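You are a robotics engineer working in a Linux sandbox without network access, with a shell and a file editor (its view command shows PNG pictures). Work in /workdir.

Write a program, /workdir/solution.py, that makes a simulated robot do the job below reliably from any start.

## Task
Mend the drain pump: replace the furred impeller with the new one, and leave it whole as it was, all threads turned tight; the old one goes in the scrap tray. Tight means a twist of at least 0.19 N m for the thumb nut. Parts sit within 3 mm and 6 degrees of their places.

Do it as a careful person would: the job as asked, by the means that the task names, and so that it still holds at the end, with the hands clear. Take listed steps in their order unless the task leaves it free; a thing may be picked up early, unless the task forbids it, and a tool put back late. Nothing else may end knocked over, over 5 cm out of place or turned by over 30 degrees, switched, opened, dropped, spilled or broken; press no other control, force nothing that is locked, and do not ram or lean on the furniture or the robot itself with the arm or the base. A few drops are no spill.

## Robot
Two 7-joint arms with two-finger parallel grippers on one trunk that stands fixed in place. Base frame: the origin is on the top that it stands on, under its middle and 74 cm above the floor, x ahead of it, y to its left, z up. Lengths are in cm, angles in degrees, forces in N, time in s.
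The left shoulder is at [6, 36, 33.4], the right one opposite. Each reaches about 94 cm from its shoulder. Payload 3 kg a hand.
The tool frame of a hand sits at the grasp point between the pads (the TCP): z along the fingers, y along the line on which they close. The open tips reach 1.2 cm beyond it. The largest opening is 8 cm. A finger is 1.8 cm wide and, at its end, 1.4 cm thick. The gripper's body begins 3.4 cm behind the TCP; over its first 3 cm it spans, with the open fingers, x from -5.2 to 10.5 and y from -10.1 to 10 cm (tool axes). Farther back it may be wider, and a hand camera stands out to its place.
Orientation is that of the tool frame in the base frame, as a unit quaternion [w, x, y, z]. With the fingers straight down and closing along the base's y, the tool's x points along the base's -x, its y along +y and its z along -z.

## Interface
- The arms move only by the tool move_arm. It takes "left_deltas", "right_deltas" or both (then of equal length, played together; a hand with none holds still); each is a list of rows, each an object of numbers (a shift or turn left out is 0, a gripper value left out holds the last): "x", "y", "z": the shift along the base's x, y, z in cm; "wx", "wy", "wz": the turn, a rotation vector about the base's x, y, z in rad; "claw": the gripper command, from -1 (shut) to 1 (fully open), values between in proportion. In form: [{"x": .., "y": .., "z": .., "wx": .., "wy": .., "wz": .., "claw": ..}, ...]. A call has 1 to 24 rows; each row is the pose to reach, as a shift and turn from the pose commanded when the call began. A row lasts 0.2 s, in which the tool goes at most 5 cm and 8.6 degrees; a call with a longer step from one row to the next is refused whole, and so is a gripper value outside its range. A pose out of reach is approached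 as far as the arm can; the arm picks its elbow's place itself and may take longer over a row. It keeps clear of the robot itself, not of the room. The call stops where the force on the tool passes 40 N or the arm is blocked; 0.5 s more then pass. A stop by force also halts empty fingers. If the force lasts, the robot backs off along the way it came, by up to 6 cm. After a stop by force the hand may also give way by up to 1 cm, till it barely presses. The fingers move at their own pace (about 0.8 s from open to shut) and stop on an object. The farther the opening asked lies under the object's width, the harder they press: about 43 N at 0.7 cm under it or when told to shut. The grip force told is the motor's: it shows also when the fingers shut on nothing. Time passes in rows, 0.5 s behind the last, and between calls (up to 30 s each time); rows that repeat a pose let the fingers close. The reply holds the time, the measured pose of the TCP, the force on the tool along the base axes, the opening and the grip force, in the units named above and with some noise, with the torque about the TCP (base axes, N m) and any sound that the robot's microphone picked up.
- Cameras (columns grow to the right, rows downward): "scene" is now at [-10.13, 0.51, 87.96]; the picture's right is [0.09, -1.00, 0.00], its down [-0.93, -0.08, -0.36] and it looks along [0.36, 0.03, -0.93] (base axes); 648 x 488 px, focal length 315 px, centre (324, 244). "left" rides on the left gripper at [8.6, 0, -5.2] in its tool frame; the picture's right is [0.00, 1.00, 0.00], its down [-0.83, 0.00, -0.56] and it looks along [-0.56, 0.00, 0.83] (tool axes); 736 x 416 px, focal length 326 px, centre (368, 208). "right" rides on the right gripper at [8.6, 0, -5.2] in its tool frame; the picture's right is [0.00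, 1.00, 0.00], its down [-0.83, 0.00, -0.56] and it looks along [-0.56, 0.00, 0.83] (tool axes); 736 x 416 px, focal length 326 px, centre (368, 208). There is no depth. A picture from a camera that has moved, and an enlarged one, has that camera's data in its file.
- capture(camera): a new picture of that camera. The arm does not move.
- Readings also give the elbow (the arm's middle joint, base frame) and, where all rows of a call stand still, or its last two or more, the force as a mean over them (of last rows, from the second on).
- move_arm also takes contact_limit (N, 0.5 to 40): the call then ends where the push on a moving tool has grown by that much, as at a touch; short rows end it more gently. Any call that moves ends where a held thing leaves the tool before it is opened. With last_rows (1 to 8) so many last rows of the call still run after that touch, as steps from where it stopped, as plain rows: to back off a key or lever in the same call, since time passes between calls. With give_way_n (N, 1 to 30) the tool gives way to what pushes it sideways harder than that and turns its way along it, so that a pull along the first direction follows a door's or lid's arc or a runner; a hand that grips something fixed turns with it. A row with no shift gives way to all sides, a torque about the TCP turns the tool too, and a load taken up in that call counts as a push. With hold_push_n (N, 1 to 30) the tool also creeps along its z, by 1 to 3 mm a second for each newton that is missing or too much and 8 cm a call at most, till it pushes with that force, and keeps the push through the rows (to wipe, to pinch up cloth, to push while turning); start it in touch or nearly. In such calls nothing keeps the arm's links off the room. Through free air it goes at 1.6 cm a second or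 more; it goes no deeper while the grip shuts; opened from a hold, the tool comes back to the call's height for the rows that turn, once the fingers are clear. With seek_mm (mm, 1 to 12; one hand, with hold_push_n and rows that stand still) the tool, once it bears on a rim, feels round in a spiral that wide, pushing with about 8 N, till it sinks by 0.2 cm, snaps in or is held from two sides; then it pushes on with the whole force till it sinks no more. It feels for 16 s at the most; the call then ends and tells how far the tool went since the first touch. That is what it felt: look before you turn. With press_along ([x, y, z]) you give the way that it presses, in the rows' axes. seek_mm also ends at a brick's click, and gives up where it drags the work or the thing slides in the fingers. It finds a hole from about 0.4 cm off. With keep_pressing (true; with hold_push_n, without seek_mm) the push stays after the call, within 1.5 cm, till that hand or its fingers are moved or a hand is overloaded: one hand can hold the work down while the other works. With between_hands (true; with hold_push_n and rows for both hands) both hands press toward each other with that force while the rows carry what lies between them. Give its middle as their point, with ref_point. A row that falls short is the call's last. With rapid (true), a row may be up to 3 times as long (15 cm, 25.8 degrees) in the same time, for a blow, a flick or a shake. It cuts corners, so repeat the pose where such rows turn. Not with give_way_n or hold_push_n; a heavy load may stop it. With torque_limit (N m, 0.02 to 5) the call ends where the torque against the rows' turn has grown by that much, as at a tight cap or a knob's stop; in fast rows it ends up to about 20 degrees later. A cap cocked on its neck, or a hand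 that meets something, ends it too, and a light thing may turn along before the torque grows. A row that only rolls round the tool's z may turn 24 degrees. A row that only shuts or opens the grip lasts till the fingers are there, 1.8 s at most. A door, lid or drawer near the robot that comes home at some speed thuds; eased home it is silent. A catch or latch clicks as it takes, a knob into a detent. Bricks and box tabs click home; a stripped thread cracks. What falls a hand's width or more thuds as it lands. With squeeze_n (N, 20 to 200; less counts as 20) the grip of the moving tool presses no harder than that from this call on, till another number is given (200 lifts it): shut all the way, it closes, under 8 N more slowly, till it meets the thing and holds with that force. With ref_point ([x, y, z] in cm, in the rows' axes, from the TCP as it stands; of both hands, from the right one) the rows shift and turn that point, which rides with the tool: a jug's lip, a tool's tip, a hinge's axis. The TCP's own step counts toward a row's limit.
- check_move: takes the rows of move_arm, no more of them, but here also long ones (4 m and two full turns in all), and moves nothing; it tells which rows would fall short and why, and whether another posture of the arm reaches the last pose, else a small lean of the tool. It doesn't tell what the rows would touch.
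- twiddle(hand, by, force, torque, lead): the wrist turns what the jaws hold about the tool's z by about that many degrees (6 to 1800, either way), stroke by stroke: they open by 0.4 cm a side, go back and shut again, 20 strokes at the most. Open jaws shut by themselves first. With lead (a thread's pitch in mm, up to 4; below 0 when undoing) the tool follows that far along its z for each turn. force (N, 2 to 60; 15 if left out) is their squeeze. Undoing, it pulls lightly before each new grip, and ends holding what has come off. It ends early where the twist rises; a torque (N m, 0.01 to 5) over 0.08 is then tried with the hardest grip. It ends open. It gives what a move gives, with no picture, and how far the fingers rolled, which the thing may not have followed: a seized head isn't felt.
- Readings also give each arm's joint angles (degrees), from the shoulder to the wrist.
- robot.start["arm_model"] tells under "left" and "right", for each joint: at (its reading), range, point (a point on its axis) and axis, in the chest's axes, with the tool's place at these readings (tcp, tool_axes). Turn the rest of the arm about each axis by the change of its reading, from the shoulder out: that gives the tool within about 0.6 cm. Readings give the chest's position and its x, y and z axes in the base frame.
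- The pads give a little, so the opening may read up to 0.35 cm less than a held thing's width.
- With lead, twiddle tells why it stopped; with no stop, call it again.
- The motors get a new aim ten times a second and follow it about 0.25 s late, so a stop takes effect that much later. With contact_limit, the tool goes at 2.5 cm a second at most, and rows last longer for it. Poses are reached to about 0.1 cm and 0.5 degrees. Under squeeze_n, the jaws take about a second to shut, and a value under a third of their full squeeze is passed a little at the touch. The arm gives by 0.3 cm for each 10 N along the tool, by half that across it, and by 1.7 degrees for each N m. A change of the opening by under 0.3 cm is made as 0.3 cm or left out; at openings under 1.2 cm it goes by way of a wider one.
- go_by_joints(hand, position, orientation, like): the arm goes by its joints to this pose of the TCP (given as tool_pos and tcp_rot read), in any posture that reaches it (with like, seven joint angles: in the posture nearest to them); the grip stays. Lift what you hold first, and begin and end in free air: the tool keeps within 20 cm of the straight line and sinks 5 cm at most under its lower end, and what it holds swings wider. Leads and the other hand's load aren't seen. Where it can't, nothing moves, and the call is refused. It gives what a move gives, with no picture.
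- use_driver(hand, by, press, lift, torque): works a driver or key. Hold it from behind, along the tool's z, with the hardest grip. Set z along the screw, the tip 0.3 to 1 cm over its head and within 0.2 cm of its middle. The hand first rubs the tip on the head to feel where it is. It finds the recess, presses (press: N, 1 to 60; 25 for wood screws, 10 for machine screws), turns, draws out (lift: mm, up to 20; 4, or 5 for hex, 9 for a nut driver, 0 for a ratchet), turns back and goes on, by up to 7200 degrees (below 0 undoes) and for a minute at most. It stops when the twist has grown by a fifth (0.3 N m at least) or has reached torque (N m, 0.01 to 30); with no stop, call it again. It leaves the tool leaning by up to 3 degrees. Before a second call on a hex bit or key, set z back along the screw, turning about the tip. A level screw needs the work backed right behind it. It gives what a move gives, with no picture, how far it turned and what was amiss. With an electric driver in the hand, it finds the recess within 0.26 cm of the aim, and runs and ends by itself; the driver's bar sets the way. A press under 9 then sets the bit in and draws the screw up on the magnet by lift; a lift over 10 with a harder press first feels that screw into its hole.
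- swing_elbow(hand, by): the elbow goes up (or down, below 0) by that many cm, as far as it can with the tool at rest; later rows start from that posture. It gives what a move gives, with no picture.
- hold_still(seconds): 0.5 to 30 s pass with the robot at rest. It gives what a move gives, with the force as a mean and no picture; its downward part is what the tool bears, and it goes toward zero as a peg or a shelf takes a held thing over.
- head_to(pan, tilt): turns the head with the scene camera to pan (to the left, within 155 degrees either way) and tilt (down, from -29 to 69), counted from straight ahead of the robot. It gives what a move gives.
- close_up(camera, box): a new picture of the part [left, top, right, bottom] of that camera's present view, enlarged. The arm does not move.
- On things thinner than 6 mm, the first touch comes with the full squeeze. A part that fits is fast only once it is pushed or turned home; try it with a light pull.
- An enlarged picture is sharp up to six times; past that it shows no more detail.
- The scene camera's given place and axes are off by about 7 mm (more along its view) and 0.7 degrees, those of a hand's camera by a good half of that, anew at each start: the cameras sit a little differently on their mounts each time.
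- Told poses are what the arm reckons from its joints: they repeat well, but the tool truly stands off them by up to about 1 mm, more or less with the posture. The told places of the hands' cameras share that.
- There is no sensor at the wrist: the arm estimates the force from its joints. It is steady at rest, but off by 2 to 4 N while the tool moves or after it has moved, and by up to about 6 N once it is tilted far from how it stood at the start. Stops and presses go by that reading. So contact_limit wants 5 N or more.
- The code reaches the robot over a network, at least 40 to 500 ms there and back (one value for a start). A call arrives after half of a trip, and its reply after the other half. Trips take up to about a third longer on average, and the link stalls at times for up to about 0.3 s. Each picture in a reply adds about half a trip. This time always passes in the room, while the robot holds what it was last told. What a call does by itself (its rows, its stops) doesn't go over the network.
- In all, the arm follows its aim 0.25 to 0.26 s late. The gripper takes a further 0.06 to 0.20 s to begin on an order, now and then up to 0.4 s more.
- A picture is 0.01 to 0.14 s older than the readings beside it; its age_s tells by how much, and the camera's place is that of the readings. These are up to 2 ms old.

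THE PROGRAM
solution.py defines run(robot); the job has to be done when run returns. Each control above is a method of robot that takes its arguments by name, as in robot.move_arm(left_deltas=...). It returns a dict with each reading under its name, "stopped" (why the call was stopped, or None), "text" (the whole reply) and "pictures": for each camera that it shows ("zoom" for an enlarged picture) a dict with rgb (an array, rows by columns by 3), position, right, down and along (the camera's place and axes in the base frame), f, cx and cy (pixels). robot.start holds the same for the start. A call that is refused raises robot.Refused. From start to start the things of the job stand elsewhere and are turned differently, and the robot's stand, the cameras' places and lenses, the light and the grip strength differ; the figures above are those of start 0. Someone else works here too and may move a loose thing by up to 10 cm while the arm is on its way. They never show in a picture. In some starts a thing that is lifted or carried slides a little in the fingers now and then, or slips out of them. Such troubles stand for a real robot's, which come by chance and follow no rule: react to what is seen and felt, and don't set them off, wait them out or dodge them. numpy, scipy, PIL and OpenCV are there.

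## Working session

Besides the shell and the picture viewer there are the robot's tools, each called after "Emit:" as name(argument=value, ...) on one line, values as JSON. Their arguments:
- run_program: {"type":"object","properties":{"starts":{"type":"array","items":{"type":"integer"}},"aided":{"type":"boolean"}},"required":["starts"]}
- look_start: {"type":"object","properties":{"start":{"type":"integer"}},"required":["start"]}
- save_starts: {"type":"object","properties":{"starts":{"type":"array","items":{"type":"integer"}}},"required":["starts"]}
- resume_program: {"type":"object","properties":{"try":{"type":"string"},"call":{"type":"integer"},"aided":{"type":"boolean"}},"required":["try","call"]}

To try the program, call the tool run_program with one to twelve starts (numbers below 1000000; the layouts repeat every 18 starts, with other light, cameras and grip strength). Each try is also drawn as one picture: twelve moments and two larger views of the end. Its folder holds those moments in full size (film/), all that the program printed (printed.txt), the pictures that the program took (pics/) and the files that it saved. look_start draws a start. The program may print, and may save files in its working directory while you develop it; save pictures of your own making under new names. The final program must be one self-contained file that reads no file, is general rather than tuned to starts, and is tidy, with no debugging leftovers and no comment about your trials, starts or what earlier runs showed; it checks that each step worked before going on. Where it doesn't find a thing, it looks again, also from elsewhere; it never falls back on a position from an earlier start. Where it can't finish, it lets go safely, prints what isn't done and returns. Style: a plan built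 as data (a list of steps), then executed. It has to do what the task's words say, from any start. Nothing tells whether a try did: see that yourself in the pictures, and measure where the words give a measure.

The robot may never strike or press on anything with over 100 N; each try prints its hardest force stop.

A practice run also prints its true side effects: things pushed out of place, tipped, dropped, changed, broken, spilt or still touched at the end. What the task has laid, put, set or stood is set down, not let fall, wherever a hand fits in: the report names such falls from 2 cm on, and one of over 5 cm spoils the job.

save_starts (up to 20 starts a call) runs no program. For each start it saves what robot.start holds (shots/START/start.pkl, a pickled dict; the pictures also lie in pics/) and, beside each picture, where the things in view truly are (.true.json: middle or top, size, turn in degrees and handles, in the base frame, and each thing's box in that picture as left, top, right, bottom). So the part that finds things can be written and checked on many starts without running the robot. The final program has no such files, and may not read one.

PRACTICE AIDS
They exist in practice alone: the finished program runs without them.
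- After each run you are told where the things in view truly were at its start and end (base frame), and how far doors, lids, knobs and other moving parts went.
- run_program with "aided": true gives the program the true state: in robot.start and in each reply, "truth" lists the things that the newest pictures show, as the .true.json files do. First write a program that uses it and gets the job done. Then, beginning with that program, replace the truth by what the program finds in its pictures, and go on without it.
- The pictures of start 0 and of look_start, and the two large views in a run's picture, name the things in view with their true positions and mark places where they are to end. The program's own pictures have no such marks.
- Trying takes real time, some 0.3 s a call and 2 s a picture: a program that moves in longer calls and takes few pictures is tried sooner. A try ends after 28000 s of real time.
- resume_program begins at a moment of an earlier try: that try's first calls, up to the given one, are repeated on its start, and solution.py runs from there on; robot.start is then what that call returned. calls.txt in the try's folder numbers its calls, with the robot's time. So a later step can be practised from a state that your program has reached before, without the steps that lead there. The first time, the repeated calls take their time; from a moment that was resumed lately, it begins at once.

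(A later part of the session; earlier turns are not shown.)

Emit:
run_program(starts=[221,239,257,275,293,311,329,347,218,236,222,219])

```text
start 221: the program ran to its end; ended at 2523 s after 1574 calls; force stops 0; side effects: none; picture: runs/056_start221/film.png
truly, at the start (base frame, cm): new impeller middle [4.7, -9.8, 1.3], turned -49.0 degrees; pump housing middle [11.6, -1.7, 9.9], turned -135.0 degrees; clamp plate middle [12.7, -2.8, 11.6], turned -135.0 degrees; thumb nut middle [16.0, 0.4, 11.8], turned -135.0 degrees; thumb nut middle [9.5, -6.1, 11.8], turned -135.0 degrees; scrap tray top [31.9, 11.3, 0.4], turned 77.0 degrees; drain pump leaflet middle [39.5, -18.1, 13.3], turned -150.0 degrees; scrap tray middle [31.9, 11.3, 1.5], turned 77.0 degrees
truly, at the end (base frame, cm): new impeller middle [12.7, -2.8, 9.0], turned -134.0 degrees; pump housing middle [11.6, -1.7, 9.9], turned -135.0 degrees; clamp plate middle [12.6, -2.8, 11.6], turned -135.0 degrees; thumb nut middle [16.0, 0.4, 11.8], turned 160.0 degrees; thumb nut middle [30.7, -2.9, 0.7], turned -72.0 degrees; furred impeller middle [32.3, 10.9, 1.7], turned -165.0 degrees; scrap tray top [31.9, 11.3, 0.4], turned 77.0 degrees; drain pump leaflet middle [39.5, -18.1, 13.3], turned -150.0 degrees
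screw on right nut: no hold takes the right nut to the pump
screw on right nut: no hold takes the right nut to the pump
screw on right nut: no hold takes the right nut to the pump
screw on right nut: no hold takes the right nut to the pump
screw on right nut: no hold takes the right nut to the pump
screw on right nut: no hold takes the right nut to the pump
screw on right nut: no hold takes the right nut to the pump
Not done: screw on right nut, stand clear

start 239: the program ran to its end; ended at 783 s after 500 calls; force stops 0; side effects: none; picture: runs/056_start239/film.png
truly, at the start (base frame, cm): pump housing middle [11.6, -1.7, 9.9], turned -135.0 degrees; clamp plate middle [12.7, -2.8, 11.6], turned -135.0 degrees; thumb nut middle [16.0, 0.4, 11.8], turned -135.0 degrees; thumb nut middle [9.5, -6.1, 11.8], turned -135.0 degrees; scrap tray top [31.9, 11.3, 0.4], turned 77.0 degrees; drain pump leaflet middle [39.5, -18.1, 13.3], turned -150.0 degrees
truly, at the end (base frame, cm): new impeller middle [3.6, -8.5, 1.3], turned -46.0 degrees; pump housing middle [36.8, 28.8, 2.9], turned 177.0 degrees; clamp plate middle [48.8, 12.2, 0.9], turned -60.0 degrees; thumb nut middle [30.8, -2.8, 0.7], turned -139.0 degrees; thumb nut middle [24.8, -5.8, 0.7], turned -68.0 degrees; furred impeller middle [32.3, 10.9, 1.7], turned -162.0 degrees; scrap tray top [31.9, 11.3, 0.4], turned 77.0 degrees; drain pump leaflet middle [39.5, -18.1, 13.3], turned -150.0 degrees; scrap tray middle [31.9, 11.3, 1.5], turned 77.0 degrees
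press on new impeller: the right arm was stopped: out of reach
press on new impeller: the right arm was stopped: out of reach
press on new impeller: the right arm was stopped: out of reach
press on new impeller: the right arm was stopped: out of reach
press on new impeller: the right arm can't get out of the way
press on new impeller: the right arm can't get out of the way
press on new impeller: the right arm can't get out of the way
Not done: press on new impeller, seat pump housing, seat clamp plate, screw on left nut, screw on right nut, stand clear

start 257: the program ran to its end; ended at 2626 s after 7801 calls; force stops 0; side effects: none; picture: runs/056_start257/film.png
truly, at the start (base frame, cm): pump housing middle [11.6, -1.7, 9.9], turned -135.0 degrees; clamp plate middle [12.7, -2.8, 11.6], turned -135.0 degrees; thumb nut middle [16.0, 0.4, 11.8], turned -135.0 degrees; thumb nut middle [9.5, -6.1, 11.8], turned -135.0 degrees; scrap tray top [31.9, 11.3, 0.4], turned 77.0 degrees; drain pump leaflet middle [39.5, -18.1, 13.3], turned -150.0 degrees; scrap tray middle [31.9, 11.3, 1.5], turned 77.0 degrees
truly, at the end (base frame, cm): new impeller middle [4.6, -16.3, 1.3], turned -90.0 degrees; pump housing middle [11.6, -1.7, 9.9], turned -135.0 degrees; clamp plate middle [12.7, -2.8, 11.6], turned -134.0 degrees; thumb nut middle [30.7, -2.8, 0.7], turned -149.0 degrees; scrap tray top [31.9, 11.3, 0.4], turned 77.0 degrees
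unscrew right nut: the right arm was stopped: stopped in row 3 (right hand): the held thing left the tool; the commanded pose is now the measured one
unscrew right nut: the right nut is out of the hands' reach
unscrew right nut: the right nut is out of the hands' reach
unscrew right nut: the right nut is out of the hands' reach
unscrew right nut: the right nut is out of the hands' reach
unscrew right nut: the right nut can't be found
unscrew right nut: the right nut can't be found
Not done: unscrew right nut, take off clamp plate, take off pump housing, look at scrap tray, scrap furred impeller, look at new impeller, press on new impeller, seat pump housing, seat clamp plate, screw on left nut, screw on right nut, stand clear

start 275: the program ran to its end; ended at 1469 s after 987 calls; force stops 0; side effects: none; picture: runs/056_start275/film.png
truly, at the start (base frame, cm): pump housing middle [11.6, -1.7, 9.9], turned -135.0 degrees; clamp plate middle [12.7, -2.8, 11.6], turned -135.0 degrees; thumb nut middle [16.0, 0.4, 11.8], turned -135.0 degrees; thumb nut middle [9.5, -6.1, 11.8], turned -135.0 degrees; scrap tray top [31.9, 11.3, 0.4], turned 77.0 degrees; drain pump leaflet middle [39.5, -18.1, 13.3], turned -150.0 degrees; scrap tray middle [31.9, 11.3, 1.5], turned 77.0 degrees
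truly, at the end (base frame, cm): new impeller middle [12.7, -2.9, 9.0], turned -134.0 degrees; pump housing middle [11.6, -1.7, 9.9], turned -135.0 degrees; clamp plate middle [12.7, -2.9, 11.6], turned -135.0 degrees; thumb nut middle [16.0, 0.4, 11.8], turned 160.0 degrees; thumb nut middle [9.5, -6.1, 11.8], turned -31.0 degrees; furred impeller middle [31.8, 11.1, 1.7], turned 166.0 degrees; scrap tray top [31.9, 11.3, 0.4], turned 77.0 degrees; drain pump leaflet middle [39.5, -18.1, 13.3], turned -150.0 degrees
The pump is mended.

start 293: the program ran to its end; ended at 1160 s after 670 calls; force stops 0; side effects: none; picture: runs/056_start293/film.png
truly, at the start (base frame, cm): new impeller middle [4.7, -9.8, 1.3], turned -49.0 degrees; pump housing middle [11.6, -1.7, 9.9], turned -135.0 degrees; clamp plate middle [12.7, -2.8, 11.6], turned -135.0 degrees; thumb nut middle [16.0, 0.4, 11.8], turned -135.0 degrees; thumb nut middle [9.5, -6.1, 11.8], turned -135.0 degrees; scrap tray top [31.9, 11.3, 0.4], turned 77.0 degrees; drain pump leaflet middle [39.5, -18.1, 13.3], turned -150.0 degrees
truly, at the end (base frame, cm): new impeller middle [4.9, -9.9, 1.3], turned -8.0 degrees; pump housing middle [36.9, 28.7, 2.9], turned 177.0 degrees; clamp plate middle [48.6, 12.1, 0.9], turned -60.0 degrees; thumb nut middle [30.7, -2.7, 0.7], turned -149.0 degrees; thumb nut middle [24.8, -5.9, 0.7], turned -109.0 degrees; furred impeller middle [32.4, 11.1, 1.7], turned -163.0 degrees; scrap tray top [31.9, 11.3, 0.4], turned 77.0 degrees; drain pump leaflet middle [39.5, -18.1, 13.3], turned -150.0 degrees
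press on new impeller: the new impeller is out of the hands' reach
press on new impeller: the new impeller is out of the hands' reach
press on new impeller: the new impeller is out of the hands' reach
press on new impeller: the new impeller is out of the hands' reach
press on new impeller: the new impeller is out of the hands' reach
press on new impeller: the new impeller is out of the hands' reach
press on new impeller: the new impeller is out of the hands' reach
Not done: press on new impeller, seat pump housing, seat clamp plate, screw on left nut, screw on right nut, stand clear

start 311: the program ran to its end; ended at 1046 s after 572 calls; force stops 0; side effects: none; picture: runs/056_start311/film.png
truly, at the start (base frame, cm): pump housing middle [11.6, -1.7, 9.9], turned -135.0 degrees; clamp plate middle [12.7, -2.8, 11.6], turned -135.0 degrees; thumb nut middle [16.0, 0.4, 11.8], turned -135.0 degrees; thumb nut middle [9.5, -6.1, 11.8], turned -135.0 degrees; scrap tray top [31.9, 11.3, 0.4], turned 77.0 degrees; drain pump leaflet middle [39.5, -18.1, 13.3], turned -150.0 degrees; scrap tray middle [31.9, 11.3, 1.5], turned 77.0 degrees
truly, at the end (base frame, cm): new impeller middle [4.6, -9.7, 1.3], turned -43.0 degrees; pump housing middle [36.8, 28.8, 2.9], turned 179.0 degrees; clamp plate middle [48.6, 15.1, 0.9], turned -60.0 degrees; thumb nut middle [30.8, -2.8, 0.7], turned -150.0 degrees; thumb nut middle [24.7, -5.9, 0.7], turned -111.0 degrees; furred impeller middle [31.9, 10.8, 1.7], turned -166.0 degrees; scrap tray top [31.9, 11.3, 0.4], turned 77.0 degrees; drain pump leaflet middle [39.5, -18.1, 13.3], turned -150.0 degrees
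unscrew right nut: the right arm was stopped: stopped in row 4 (right hand): the held thing left the tool; the commanded pose is now the measured one
press on new impeller: the right arm was stopped: out of reach
press on new impeller: the new impeller is out of the hands' reach
press on new impeller: the new impeller is out of the hands' reach
press on new impeller: the new impeller is out of the hands' reach
press on new impeller: the new impeller is out of the hands' reach
press on new impeller: the new impeller is out of the hands' reach
press on new impeller: the new impeller is out of the hands' reach
Not done: press on new impeller, seat pump housing, seat clamp plate, screw on left nut, screw on right nut, stand clear

start 329: the program ran to its end; ended at 2075 s after 1350 calls; force stops 0; side effects: none; picture: runs/056_start329/film.png
truly, at the start (base frame, cm): new impeller middle [4.7, -9.8, 1.3], turned -49.0 degrees; pump housing middle [11.6, -1.7, 9.9], turned -135.0 degrees; clamp plate middle [12.7, -2.8, 11.6], turned -135.0 degrees; thumb nut middle [16.0, 0.4, 11.8], turned -135.0 degrees; thumb nut middle [9.5, -6.1, 11.8], turned -135.0 degrees; scrap tray top [31.9, 11.3, 0.4], turned 77.0 degrees; drain pump leaflet middle [39.5, -18.1, 13.3], turned -150.0 degrees; scrap tray middle [31.9, 11.3, 1.5], turned 77.0 degrees
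truly, at the end (base frame, cm): pump housing middle [11.6, -1.7, 9.9], turned -135.0 degrees; clamp plate middle [12.7, -2.9, 11.6], turned -135.0 degrees; thumb nut middle [16.0, 0.4, 11.8], turned 150.0 degrees; thumb nut middle [30.7, -2.9, 0.7], turned -165.0 degrees; furred impeller middle [32.3, 10.9, 1.7], turned -164.0 degrees; scrap tray top [31.9, 11.3, 0.4], turned 77.0 degrees; drain pump leaflet middle [39.5, -18.1, 13.3], turned -150.0 degrees
screw on right nut: no hold takes the right nut to the pump
screw on right nut: no hold takes the right nut to the pump
screw on right nut: no hold takes the right nut to the pump
screw on right nut: no hold takes the right nut to the pump
screw on right nut: no hold takes the right nut to the pump
screw on right nut: no hold takes the right nut to the pump
screw on right nut: no hold takes the right nut to the pump
Not done: screw on right nut, stand clear

start 347: the program ran to its end; ended at 1244 s after 722 calls; force stops 0; side effects: none; picture: runs/056_start347/film.png
truly, at the start (base frame, cm): new impeller middle [4.7, -9.8, 1.3], turned -49.0 degrees; pump housing middle [11.6, -1.7, 9.9], turned -135.0 degrees; clamp plate middle [12.7, -2.8, 11.6], turned -135.0 degrees; thumb nut middle [16.0, 0.4, 11.8], turned -135.0 degrees; thumb nut middle [9.5, -6.1, 11.8], turned -135.0 degrees; scrap tray top [31.9, 11.3, 0.4], turned 77.0 degrees; drain pump leaflet middle [39.5, -18.1, 13.3], turned -150.0 degrees
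truly, at the end (base frame, cm): pump housing middle [11.6, -1.7, 9.9], turned -135.0 degrees; clamp plate middle [12.7, -2.9, 11.6], turned -135.0 degrees; thumb nut middle [16.0, 0.4, 11.8], turned 179.0 degrees; thumb nut middle [9.5, -6.1, 12.4], turned -72.0 degrees; furred impeller middle [32.1, 11.0, 1.7], turned -163.0 degrees; scrap tray top [31.9, 11.3, 0.4], turned 77.0 degrees; drain pump leaflet middle [39.5, -18.1, 13.3], turned -150.0 degrees
screw on right nut: the hand has no room to turn the right nut
screw on right nut: the hand has no room to turn the right nut
screw on right nut: the hand has no room to turn the right nut
screw on right nut: the hand has no room to turn the right nut
screw on right nut: no hand can get at the right nut
screw on right nut: no hand can get at the right nut
screw on right nut: no hand can get at the right nut
Not done: screw on right nut, stand clear

start 218: the program ran to its end; ended at 957 s after 481 calls; force stops 0; side effects: none; picture: runs/056_start218/film.png
truly, at the start (base frame, cm): new impeller middle [23.9, -19.5, 1.3], turned 52.0 degrees; pump housing middle [37.0, -23.8, 9.9], turned -45.0 degrees; clamp plate middle [38.2, -22.6, 11.6], turned -45.0 degrees; thumb nut middle [34.9, -19.4, 11.8], turned -45.0 degrees; thumb nut middle [41.4, -25.9, 11.8], turned -45.0 degrees; scrap tray top [12.5, -7.4, 0.4], turned -42.0 degrees; drain pump leaflet middle [67.6, -7.8, 13.3], turned -35.0 degrees
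truly, at the end (base frame, cm): pump housing middle [37.1, -23.8, 9.9], turned -46.0 degrees; clamp plate middle [38.3, -22.6, 11.6], turned -45.0 degrees; thumb nut middle [34.9, -19.4, 11.8], turned -111.0 degrees; thumb nut middle [41.4, -25.9, 11.8], turned -168.0 degrees; furred impeller middle [14.3, -9.3, 1.7], turned 15.0 degrees; scrap tray top [12.5, -7.4, 0.4], turned -42.0 degrees
seat pump housing: the pump housing catches on the way down
The pump is mended.

start 236: the program ran to its end; ended at 1311 s after 710 calls; force stops 0; side effects: none; picture: runs/056_start236/film.png
truly, at the start (base frame, cm): new impeller middle [23.9, -19.5, 1.3], turned 52.0 degrees; pump housing middle [37.0, -23.8, 9.9], turned -45.0 degrees; clamp plate middle [38.2, -22.6, 11.6], turned -45.0 degrees; thumb nut middle [34.9, -19.4, 11.8], turned -45.0 degrees; thumb nut middle [41.4, -25.9, 11.8], turned -45.0 degrees; scrap tray top [12.5, -7.4, 0.4], turned -42.0 degrees; drain pump leaflet middle [67.6, -7.8, 13.3], turned -35.0 degrees
truly, at the end (base frame, cm): pump housing middle [37.0, -23.8, 9.9], turned -46.0 degrees; clamp plate middle [38.2, -22.7, 11.6], turned -45.0 degrees; thumb nut middle [34.9, -19.4, 11.8], turned -114.0 degrees; thumb nut middle [41.4, -25.9, 11.8], turned 84.0 degrees; furred impeller middle [14.2, -9.1, 1.7], turned 18.0 degrees; scrap tray top [12.5, -7.4, 0.4], turned -42.0 degrees
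unscrew right nut: the right nut has something in the fingers' way
seat pump housing: the pump housing catches on the way down
seat pump housing: the pump housing catches on the way down
seat pump housing: the pump housing catches on the way down
seat pump housing: the pump housing catches on the way down
The pump is mended.

start 222: the program ran to its end; ended at 4415 s after 1818 calls; force stops 0; side effects: none; picture: runs/056_start222/film.png
truly, at the start (base frame, cm): new impeller middle [19.6, 28.1, 1.3], turned -154.0 degrees; pump housing middle [19.4, -3.0, 9.9], turned -90.0 degrees; clamp plate middle [21.0, -3.0, 11.6], turned -90.0 degrees; thumb nut middle [21.0, 1.6, 11.8], turned -90.0 degrees; thumb nut middle [21.0, -7.6, 11.8], turned -90.0 degrees; scrap tray top [34.7, 18.6, 0.4], turned 46.0 degrees; drain pump leaflet middle [51.2, -16.0, 13.3], turned -79.0 degrees; scrap tray middle [34.7, 18.6, 1.5], turned 46.0 degrees
truly, at the end (base frame, cm): new impeller middle [21.0, 14.7, 1.3], turned 148.0 degrees; pump housing middle [33.1, -7.6, 2.9], turned -1.0 degrees; clamp plate middle [33.0, -27.0, 0.9], turned -150.0 degrees; thumb nut middle [32.9, 3.0, 0.7], turned 173.0 degrees; thumb nut middle [33.0, -17.9, 0.7], turned -145.0 degrees; furred impeller middle [35.0, 18.2, 1.7], turned 16.0 degrees; scrap tray top [34.7, 18.6, 0.4], turned 46.0 degrees
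press on new impeller: the new impeller can't be found
press on new impeller: the new impeller can't be found
press on new impeller: the new impeller can't be found
press on new impeller: the new impeller can't be found
press on new impeller: the new impeller can't be found
press on new impeller: the new impeller can't be found
press on new impeller: the new impeller can't be found
Not done: press on new impeller, seat pump housing, seat clamp plate, screw on left nut, screw on right nut, stand clear

start 219: the program ran to its end; ended at 887 s after 434 calls; force stops 0; side effects: none; picture: runs/056_start219/film.png
truly, at the start (base frame, cm): pump housing middle [24.4, 7.0, 9.9], turned -90.0 degrees; clamp plate middle [26.0, 7.0, 11.6], turned -90.0 degrees; thumb nut middle [26.0, 11.6, 11.8], turned -90.0 degrees; thumb nut middle [26.0, 2.4, 11.8], turned -90.0 degrees; scrap tray top [28.7, 30.9, 0.4], turned 162.0 degrees; drain pump leaflet middle [48.8, 17.2, 13.3], turned -90.0 degrees; scrap tray middle [28.7, 30.9, 1.5], turned 162.0 degrees
truly, at the end (base frame, cm): new impeller middle [26.0, 7.0, 9.0], turned -29.0 degrees; pump housing middle [24.4, 7.0, 9.9], turned -90.0 degrees; clamp plate middle [26.0, 6.9, 11.6], turned -90.0 degrees; thumb nut middle [26.0, 11.6, 11.8], turned -133.0 degrees; thumb nut middle [26.0, 2.4, 11.8], turned -120.0 degrees; furred impeller middle [28.7, 30.8, 1.7], turned -78.0 degrees; scrap tray top [28.7, 30.9, 0.4], turned 162.0 degrees
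The pump is mended.
```

```bash
cd /workdir; awk '/==== look_at new/{f=1} f' runs/056_start222/log.txt | grep -v "best_fit\| ck " | cut -c1-210 | head -90
```

```text
[220 477s] ==== look_at new impeller
[222 482s]   mv l 10  [20.04, 25.51, 23.06] F [1.3, -2.5, -1.6] Tz -0.18 w 7.96 g 0.0 j [30, -50, 23, -34] e 60  
[223 482s]   pic
[223 482s] sweep new impeller (19.47 28.18 0.00 y32.7 l0.0) 1.00 cpu0.4
[223 482s] see_loose new impeller True (19.52 28.12 -0.00 y-2.2 l0.0) cpu0.6
[223 482s] ==== press_on new impeller
[225 489s]   mv l 24  [33.93, 64.67, 35.85] F [-1.0, 0.2, -1.4] Tz -0.18 w 7.96 g 0.1 j [-22, -27, -20, -33] e 65  
[226 490s]   mv l 5  [27.92, 74.06, 38.03] F [0.4, 1.4, -2.4] Tz -0.19 w 7.96 g 0.0 j [-28, -24, -29, -35] e 65  
[227 492s]   POSTURE swing_elbow right 0 [28.01, -74.12, 38.03] [-36.6, -22.0, -20.8, 133.0, -8.7, 68.1, -37.8] [0.5, -35.52, 65.6] None chest axes: [[1.0, 0.0001, 0.0], [-0.0001, 1.0, 0.0], [0.0, 0.0, 1.0]]
[229 498s]   mv r 24  [21.93, -8.69, 29.41] F [0.5, -3.8, 0.7] Tz -0.03 w 8.0 g 0.0 j [20, -43, 42, -56] e 61  
[230 500s]   mv r 2  [21.67, -5.83, 29.12] F [2.6, -4.1, -1.3] Tz -0.12 w 8.0 g 0.1 j [20, -38, 45, -56] e 62  
[231 500s]   pic
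[232 502s]   POSTURE swing_elbow right 0 [21.7, -5.81, 29.08] [64.4, -27.2, 2.6, 150.7, -8.6, 68.4, -34.3] [2.6, -42.21, 65.29] None chest axes: [[1.0, 0.0001, 0.0], [-0.0001, 1.0, 0.0], [0.0, 0.0, 1.0]]
[234 506s]   mv r 12  [21.11, -3.03, 20.62] F [0.5, -4.2, 0.3] Tz -0.25 w 8.0 g 0.1 j [55, -13, 8, 24] e 66  
[235 506s]   pic
[237 511s]   mv r 21  [24.14, -3.03, 20.2] F [-1.0, -0.9, -0.1] Tz 0.04 w 8.0 g 0.0 j [72, -17, -12, -114] e 66  
[238 511s]   pic
[238 511s] calibrate right (20.87 -3.01 -0.18 y1.0 l0.0) [-0.27  -0.271  1.334] [ 0.164  0.954 -0.432] cpu1.5
[366 564s]   mv r 24  [19.72, 26.83, 9.31] F [-1.4, -3.3, -0.4] Tz -0.37 w 3.04 g 0.1 j [40, 54, 37, 58] e 47  
[367 565s]   mv r 2  [19.46, 28.11, 8.87] F [-1.6, -3.2, -1.9] Tz -0.3 w 3.04 g 0.1 j [39, 55, 37, 61] e 46  
[367 565s] go_over new impeller ('right', 0, array([-2., 45.,  0.]), 0) cpu0.8
[367 565s] go_over new impeller ('right', 0, array([-2., 45.,  0.]), 0) cpu10.8
[368 565s]   pic
[368 565s] sweep new impeller (19.53 28.05 -0.00 y53.6 l0.0) 1.00 cpu0.4
[368 565s] see_loose new impeller True (19.68 28.00 -0.00 y25.7 l0.0) cpu1.9
[370 575s]   mv r 24  [22.9, 28.09, 8.98] F [0.1, -0.9, -0.9] Tz -0.18 w 3.04 g 0.1 j [21, 63, 62, -35] e 44  
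[371 578s]   mv r 8  [19.66, 28.0, 8.96] F [0.4, -3.6, -0.5] Tz -0.31 w 3.04 g 0.0 j [22, 80, 72, -96] e 36  
[371 578s] go_over new impeller ('right', 0, array([191., -30.,  -0.]), 0) cpu1.1
[371 578s] go_over new impeller ('right', 0, array([191., -30.,  -0.]), 0) cpu1.2
[372 578s]   pic
[372 578s] sweep new impeller (19.29 28.30 -0.00 y10.6 l0.0) 1.00 cpu0.4
[372 578s] see_loose new impeller True (19.22 28.37 0.01 y-2.6 l0.0) cpu1.9
[373 583s]   POSTURE swing_elbow right 0 [19.71, 28.02, 9.01] [44.3, 51.5, 34.5, 88.1, -0.5, 62.3, -119.4] [23.52, -12.4, 47.71] None chest axes: [[1.0, 0.0, 0.0], [0.0, 1.0, 0.0], [0.0, 0.0, 1.0]]
[375 585s]   mv r 3  [19.19, 28.38, 8.82] F [0.1, -3.0, -1.8] Tz -0.4 w 3.04 g 0.1 j [41, 54, 39, -117] e 47  
[375 585s] go_over new impeller ('right', 0, array([192., -30.,   0.]), 0) cpu0.8
[375 585s] go_over new impeller ('right', 0, array([192., -30.,   0.]), 0) cpu0.9
[376 585s]   pic
[376 585s] sweep new impeller (19.49 28.66 0.01 y23.2 l0.0) 1.00 cpu0.4
[376 585s] see_loose new impeller True (19.20 28.34 0.01 y-2.5 l0.1) cpu1.6
[377 589s]   mv r 7 {'contact_limit': 8.0} [19.17, 28.31, 5.71] F [-0.5, -2.8, -1.0] Tz -0.13 w 3.04 g 0.1 j [43, 57, 38, -118] e 45  
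[378 593s]   mv r 14 {'contact_limit': 8.0} [19.28, 28.34, 2.97] F [-1.0, -1.7, -0.8] Tz -0.11 w 3.04 g 0.1 j [44, 60, 37, -118] e 43  
[379 593s]   pic
[380 594s]   mv r 1 {'squeeze_n': 200} [19.25, 28.36, 3.0] F [-0.85, -1.98, -0.57] Tz -0.1 w 1.36 g 43.0 j [43, 60, 37, -118] e 43  
[381 596s]   mv r 6 {'contact_limit': 38} [19.26, 28.3, 5.41] F [-0.3, -3.1, -3.3] Tz -0.41 w 1.36 g 42.8 j [42, 58, 38, -118] e 45  
[382 598s]   mv r 3  [19.24, 28.35, 8.95] F [0.0, -1.4, -0.1] Tz -0.31 w 1.36 g 42.9 j [41, 54, 40, -117] e 47  
[382 598s] bring_over new impeller pump None cpu0.0
[384 603s]   mv r 10  [20.99, 14.92, 8.95] F [-2.7, -2.2, -0.5] Tz -0.31 w 1.36 g 43.0 j [18, 32, 50, -93] e 57  
[385 603s]   pic
[385 603s] check_hold new impeller askew=True (1.63 -0.08 2.37 y17.7 l147.9) cpu3.3
[385 603s] bring_over new impeller None ('(20.87 14.99 0.00 y-60.0 l0.0)', array([135., -32.,  -0.])) cpu3.5
[386 610s]   mv r 8 {'contact_limit': 6} [20.65, 15.03, 5.51] F [-0.1, -3.1, -0.7] Tz -0.22 w 1.36 g 43.0 j [19, 40, 49, -96] e 54  
[387 614s]   mv r 18 {'contact_limit': 6} [20.77, 14.98, 3.03] F [-2.1, -1.1, 0.4] Tz -0.22 w 1.36 g 42.8 j [21, 44, 46, -97] e 52 row 16 (right hand): the force on the tool changed by as much as was asked; the
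[388 615s]   mv r 1  [20.77, 14.98, 3.03] F [-1.75, -0.94, 0.35] Tz -0.22 w 2.95 g 0.1 j [21, 44, 46, -97] e 52  
[389 616s]   mv r 5  [20.69, 14.94, 9.08] F [0.2, -1.5, -1.1] Tz -0.13 w 2.95 g 0.0 j [15, 34, 53, -94] e 57  
[390 618s]   POSTURE swing_elbow right 0 [20.74, 14.99, 9.11] [34.7, 25.4, 36.4, 134.3, 52.2, 19.0, -117.6] [19.29, -20.79, 59.08] None chest axes: [[1.0, 0.0, 0.0], [0.0, 1.0, 0.0], [0.0, 0.0, 1.0]]
[392 621s]   mv r 7  [24.68, 8.37, 21.75] F [0.5, -1.9, -0.3] Tz 0.0 w 7.96 g 0.1 j [49, -2, 18, -53] e 65  
[393 621s]   pic
[395 626s]   mv r 14  [27.5, 18.84, 21.77] F [1.1, -2.9, -0.1] Tz 0.11 w 7.96 g 0.0 j [45, 16, 24, -136] e 62  
[396 626s]   pic
[398 632s]   mv r 23  [15.49, 9.52, 21.79] F [0.2, -3.0, -0.8] Tz 0.02 w 7.96 g 0.2 j [54, -5, 24, 31] e 66  
[399 632s]   pic
[399 632s] see_fallen new impeller reach15 0.64 (20.97 14.57 -0.00 y-1.0 l0.0) TRUE [] cpu16.3
[401 652s]   mv r 12  [21.46, 13.76, 9.85] F [0.4, -3.3, 1.3] Tz -0.11 w 7.96 g 0.1 j [52, 20, 19, -38] e 60  
[402 652s]   pic
[404 658s]   mv r 17  [21.44, 15.39, 9.72] F [-0.2, 0.1, 0.0] Tz 0.04 w 7.96 g 0.0 j [31, 28, 40, -144] e 58  
[405 658s]   pic
[407 664s]   mv r 24  [20.35, 14.52, 9.78] F [-0.9, -2.0, -2.2] Tz -0.07 w 7.96 g 0.0 j [64, 20, 10, 17] e 60  
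[408 666s]   mv r 7  [20.05, 14.33, 9.81] F [0.6, -2.4, 0.4] Tz 0.05 w 7.96 g 0.1 j [72, 19, 2, 60] e 61  
[409 666s]   pic
[409 666s] see_fallen new impeller reach3 0.52 (21.09 14.61 0.01 y-1.5 l0.0) TRUE [] cpu13.2
[409 666s] see_fallen new impeller reach15 0.44 (21.56 12.94 2.57 y34.3 l121.6) TRUE [] cpu14.2
[411 698s]   mv r 14  [40.15, 17.6, 21.8] F [-1.2, -1.8, -0.4] Tz -0.03 w 7.96 g 0.1 j [48, 22, 11, -44] e 60  
[412 698s]   pic
[414 703s]   mv r 18  [40.1, 26.75, 23.16] F [2.0, -3.5, 0.5] Tz 0.09 w 7.96 g 0.1 j [38, 31, 27, -147] e 57  
[415 703s]   pic
[417 710s]   mv r 24  [32.06, 23.59, 21.99] F [0.6, -0.9, -0.7] Tz -0.04 w 7.96 g 0.0 j [63, 25, 4, 21] e 58  
[418 711s]   mv r 5  [30.71, 23.04, 21.8] F [-0.3, -0.6, 0.0] Tz -0.09 w 7.96 g 0.0 j [70, 23, -2, 52] e 59  
[419 711s]   pic
[419 711s] see_fallen new impeller reach15 0.48 (23.14 14.46 0.78 y26.1 l26.2) TRUE [] cpu15.1
[421 732s]   mv r 19  [27.58, 31.12, 21.76] F [0.7, -2.8, -1.4] Tz 0.15 w 7.96 g 0.0 j [52, 37, 26, -68] e 54  
[422 732s]   pic
[424 736s]   mv r 10  [27.46, 38.8, 21.82] F [0.3, -4.1, 0.6] Tz -0.12 w 7.96 g 0.1 j [45, 69, 66, -118] e 42  
[425 736s]   pic
[426 738s]   POSTURE swing_elbow right 0 [27.42, 38.81, 21.8] [45.4, 69.3, 66.4, 52.6, -59.4, 85.4, -117.5] [22.21, -8.8, 41.51] None chest axes: [[1.0, 0.0, 0.0], [0.0, 1.0, 0.0], [0.0, 0.0, 1.0]]
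[428 743s]   mv r 16  [24.09, 23.12, 19.25] F [-1.0, -1.3, -0.5] Tz -0.07 w 7.96 g 0.0 j [6, 44, 69, -2] e 54  
[429 743s]   pic
[429 743s] see_fallen new impeller reach15 0.35 (35.45 21.08 4.47 y-62.6 l141.3) TRUE [] cpu14.4
[430 760s]   POSTURE swing_elbow right 0 [24.09, 23.19, 19.23] [41.0, 20.5, 31.4, 121.4, -4.0, 28.6, -32.1] [16.48, -21.2, 60.5] None chest axes: [[1.0, 0.0, 0.0], [0.0, 1.0, 0.0], [0.0, 0.0, 1.0]]
[432 762s]   mv r 8  [9.69, 14.27, 19.19] F [1.3, -1.4, 2.0] Tz -0.01 w 7.96 g 0.0 j [36, 2, 49, -51] e 65  
[433 762s]   pic
```

View /workdir/runs/056_start222/film.png

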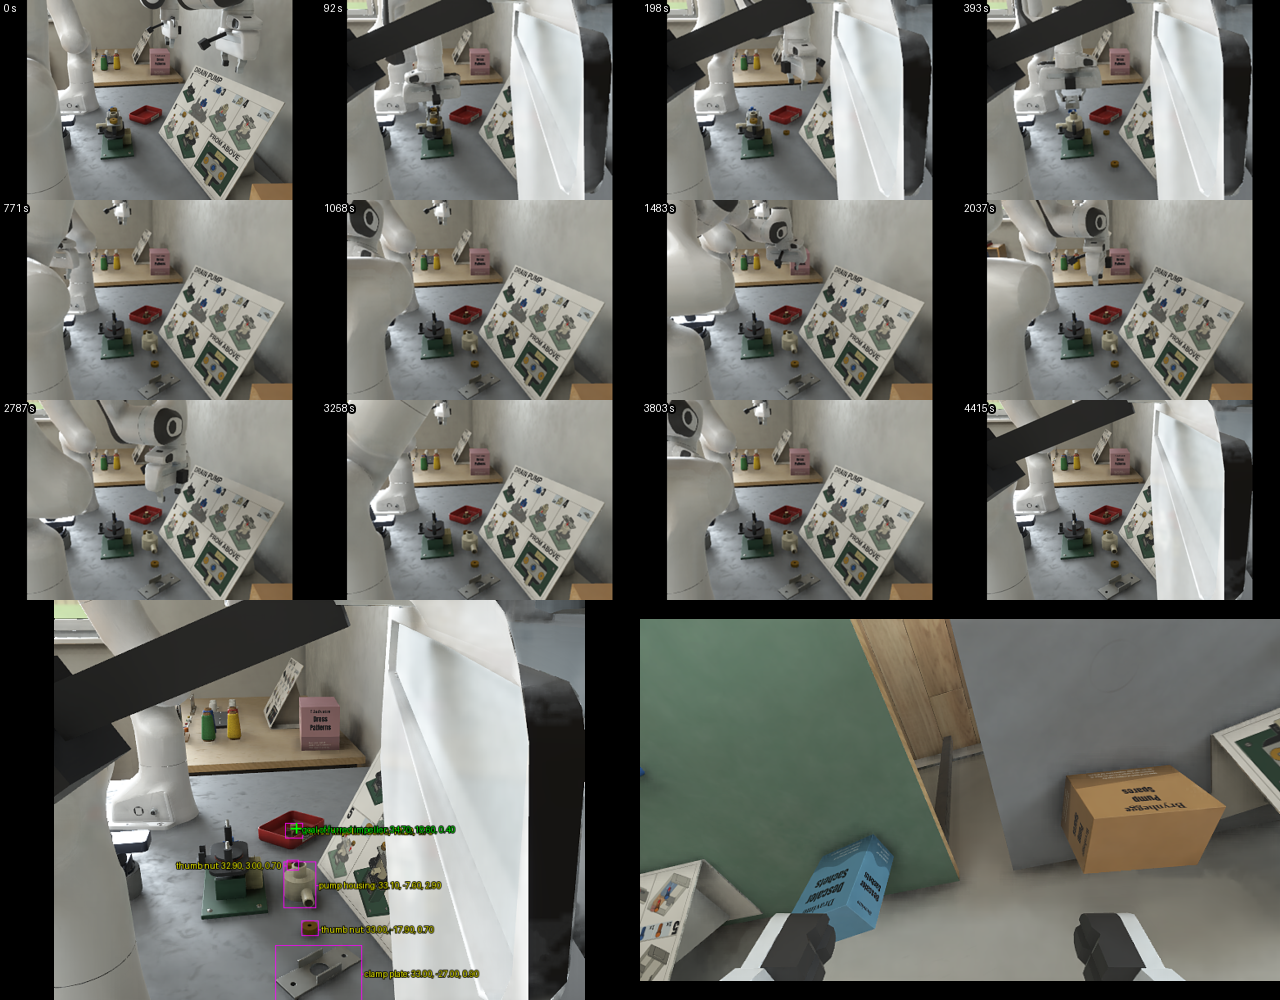

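```bash
cd /workdir && ls my my/p my/p_v2 && wc -l my/p/*.py my/p_v2/*.py my/final_candidate.py && diff -r my/p my/p_v2 | head -300
```

```text
my:
P1.pkl
P3.pkl
b1.py
b2.py
b3.py
b4.py
b5.py
b6.py
b7.py
b8.py
barred.py
brief.sh
bundle.py
crop.py
dev.py
ed.py
fall.py
final_candidate.py
fix1.pkl
ik.py
lg.sh
lib0.py
m0.png
m1.png
m2.png
make.py
mkresume.py
mont.py
o1.py
o2.py
o3.py
o4.py
o5.py
o6.py
o7.py
o8.py
o9.py
off.py
p
p_v1
p_v2
reach.py
show.py
sol.py
spots.py
t_drop.py
t_log.py
t_res.py
t_survey.py
t_x.py
tr.sh
v.png
v2.png
vis.py
way.sh
zone.py

my/p:
a_geometry.py
b_things.py
c_vision.py
d_arm.py
e_bench.py
f_job.py

my/p_v2:
a_geometry.py
b_things.py
c_vision.py
d_arm.py
e_bench.py
f_job.py
   226 my/p/a_geometry.py
   178 my/p/b_things.py
   205 my/p/c_vision.py
   276 my/p/d_arm.py
   405 my/p/e_bench.py
   506 my/p/f_job.py
   226 my/p_v2/a_geometry.py
   178 my/p_v2/b_things.py
   205 my/p_v2/c_vision.py
   259 my/p_v2/d_arm.py
   378 my/p_v2/e_bench.py
   506 my/p_v2/f_job.py
  1744 my/final_candidate.py
  5292 total
diff -r my/p/d_arm.py my/p_v2/d_arm.py
6,7c6,7
< WRIST_SWING, LEAST_BEND = 155, -8
< TRAVEL_STEP, TURN_STEP, ROLL_STEP, SWING_STEP, ROWS = 3.0, 8.0, 23.0, 15.0, 24
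---
> WRIST_SWING, LEAST_BEND, ELBOW_JOINT = 155, -8, 3
> TRAVEL_STEP, TURN_STEP, ROLL_STEP, ROWS = 3.0, 8.0, 23.0, 24
168,176c168,173
<     def repose(self, control, **arguments):
<         """Change the arm's posture with the tool at rest, if the robot will."""
<         with contextlib.suppress(Trouble):
<             self.read(self.ask(control, hand=self.side, **arguments))
<             self.aim = self.T
< 
<     def take_posture(self, joints):
<         orientation = np.roll(Rotation.from_matrix(self.aim[:3, :3]).as_quat(), 1)
<         self.repose("go_by_joints", position=self.aim[:3, 3].tolist(), orientation=orientation.tolist(), like=joints.tolist())
---
>     def raise_elbow(self):
>         """Bring the elbow back up once it has wandered far round."""
>         if abs(self.joints[2]) > 40:
>             with contextlib.suppress(Trouble):
>                 self.read(self.ask("swing_elbow", hand=self.side, by=20))
>                 self.aim = self.T
204,211c201,203
<     def slopes(self, joints):
<         """The tool's pose at these joint angles, and how it shifts and turns with each of them."""
<         T, points, axes = self.links(joints)
<         return T, np.c_[np.cross(axes, T[:3, 3] - points) / 100, axes].T
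< 
<     def joints_along(self, poses, joints):
<         """The joint angles at each pose, from these on, as the robot turns its joints as little as it can."""
<         found = []
---
>     def joints_along(self, poses):
>         """The joint angles at each pose, as the robot turns its joints as little as it can."""
>         joints, found = self.joints, []
214c206,207
<                 T, slopes = self.slopes(joints)
---
>                 T, points, axes = self.links(joints)
>                 slopes = np.c_[np.cross(axes, T[:3, 3] - points) / 100, axes].T
218,227d210
<         return found
< 
<     def elbow_swing(self, way, steps=8):
<         """The present joint angles, and then those that keep the tool at rest and take the elbow this way, step by step."""
<         found, T = [self.joints], self.links(self.joints)[0]
<         for _ in range(steps):
<             joints = found[-1]
<             idle = np.linalg.svd(self.slopes(joints)[1])[2][-1]
<             idle *= np.sign((self.limbs(joints + idle)[1] - self.limbs(joints)[1]) @ way)
<             found += self.joints_along([T], joints + SWING_STEP * idle)
diff -r my/p/e_bench.py my/p_v2/e_bench.py
3,4c3
< HOVER, CEILING, ELBOW_ROOM, FOREARM_ROOM = 6.0, 46.0, 12.5, 6.5
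< JOINT_ROOM = (4, 4, 4, 0.4, 4, 4, 4)
---
> HOVER, CEILING, ELBOW_ROOM, FOREARM_ROOM, JOINT_ROOM = 6.0, 46.0, 12.5, 6.5, 4.0
89,92c88,91
<     def first_cramped(self, arm, postures):
<         """The index of the first posture in which the elbow or the forearm lacks room; their number if none.
<         Where a joint comes to its end, the robot swings the elbow round, so it may be anywhere."""
<         joints, (low, high) = np.array([arm.joints, *postures]), np.transpose(arm.model["range"])
---
>     def first_barred(self, arm, poses):
>         """The index of the first pose that the arm can't follow with its elbow and forearm clear; their number if none.
>         Where a joint of the shoulder or the wrist comes to its end, the robot swings the elbow round, so it may be anywhere."""
>         joints, (low, high) = np.array([arm.joints, *arm.joints_along(poses)]), np.transpose(arm.model["range"])
95,96c94,95
<         to_end = np.minimum(joints - low, high - joints) / JOINT_ROOM
<         elbow[(to_end < np.minimum(1, to_end[0] - 0.25)).any(1)] = distance(back, arm.shoulder) - UPPER_ARM
---
>         to_end = np.delete(np.minimum(joints - low, high - joints), ELBOW_JOINT, axis=1).min(1)
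>         elbow[to_end < min(JOINT_ROOM, to_end[0] - 1)] = distance(back, arm.shoulder) - UPPER_ARM
98,121c97
<         return next((k for k, spare in enumerate(slack) if spare < min(0, now - 0.1)), len(postures))
< 
<     def first_barred(self, arm, poses):
<         """The index of the first pose that the arm can't follow; their number if none."""
<         return min(arm.first_short(poses), self.first_cramped(arm, arm.joints_along(poses, arm.joints)))
< 
<     def raise_elbow(self, arm):
<         """Bring the elbow back up once it has wandered far round, if it has room there."""
<         if abs(arm.joints[2]) > 40:
<             swing = arm.elbow_swing((0, 0, 1))
<             if self.first_cramped(arm, swing) == len(swing):
<                 arm.repose("swing_elbow", by=20)
< 
<     def free_elbow(self, arm, ways):
<         """Swing the elbow from the back of the bench, as far as it takes to give it room on one of the ways.
<         Gives whether it has moved."""
<         swing = arm.elbow_swing(-self.pump.T[:3, 0])
<         for steps, way in itertools.product(range(0, len(swing), 2), ways):
<             postures = swing[:steps] + arm.joints_along(way, swing[steps])
<             if self.first_cramped(arm, postures) == len(postures):
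<                 for joints in swing[1:steps + 1]:
<                     arm.take_posture(joints)
<                 break
<         return np.linalg.norm(arm.joints - swing[0]) > SWING_STEP
---
>         return min([arm.first_short(poses)] + [k for k, spare in enumerate(slack) if spare < min(0, now - 0.1)])
137,138c113
<         with the forearm swerving round the post, or by freeing a cornered elbow. An empty hand opens as asked on the way."""
<         barred_early = []
---
>         or with the forearm swerving round the post. An empty hand opens as asked on the way."""
148,150c123
<                 if barred < len(way) / 2:
<                     barred_early.append(whole)
<         return self.free_elbow(arm, barred_early) and self.travel(arm, goal, opening, onward)
---
>         return False
154c127
<         self.raise_elbow(arm)
---
>         arm.raise_elbow()
173c146
<         self.raise_elbow(arm)
---
>         arm.raise_elbow()
```

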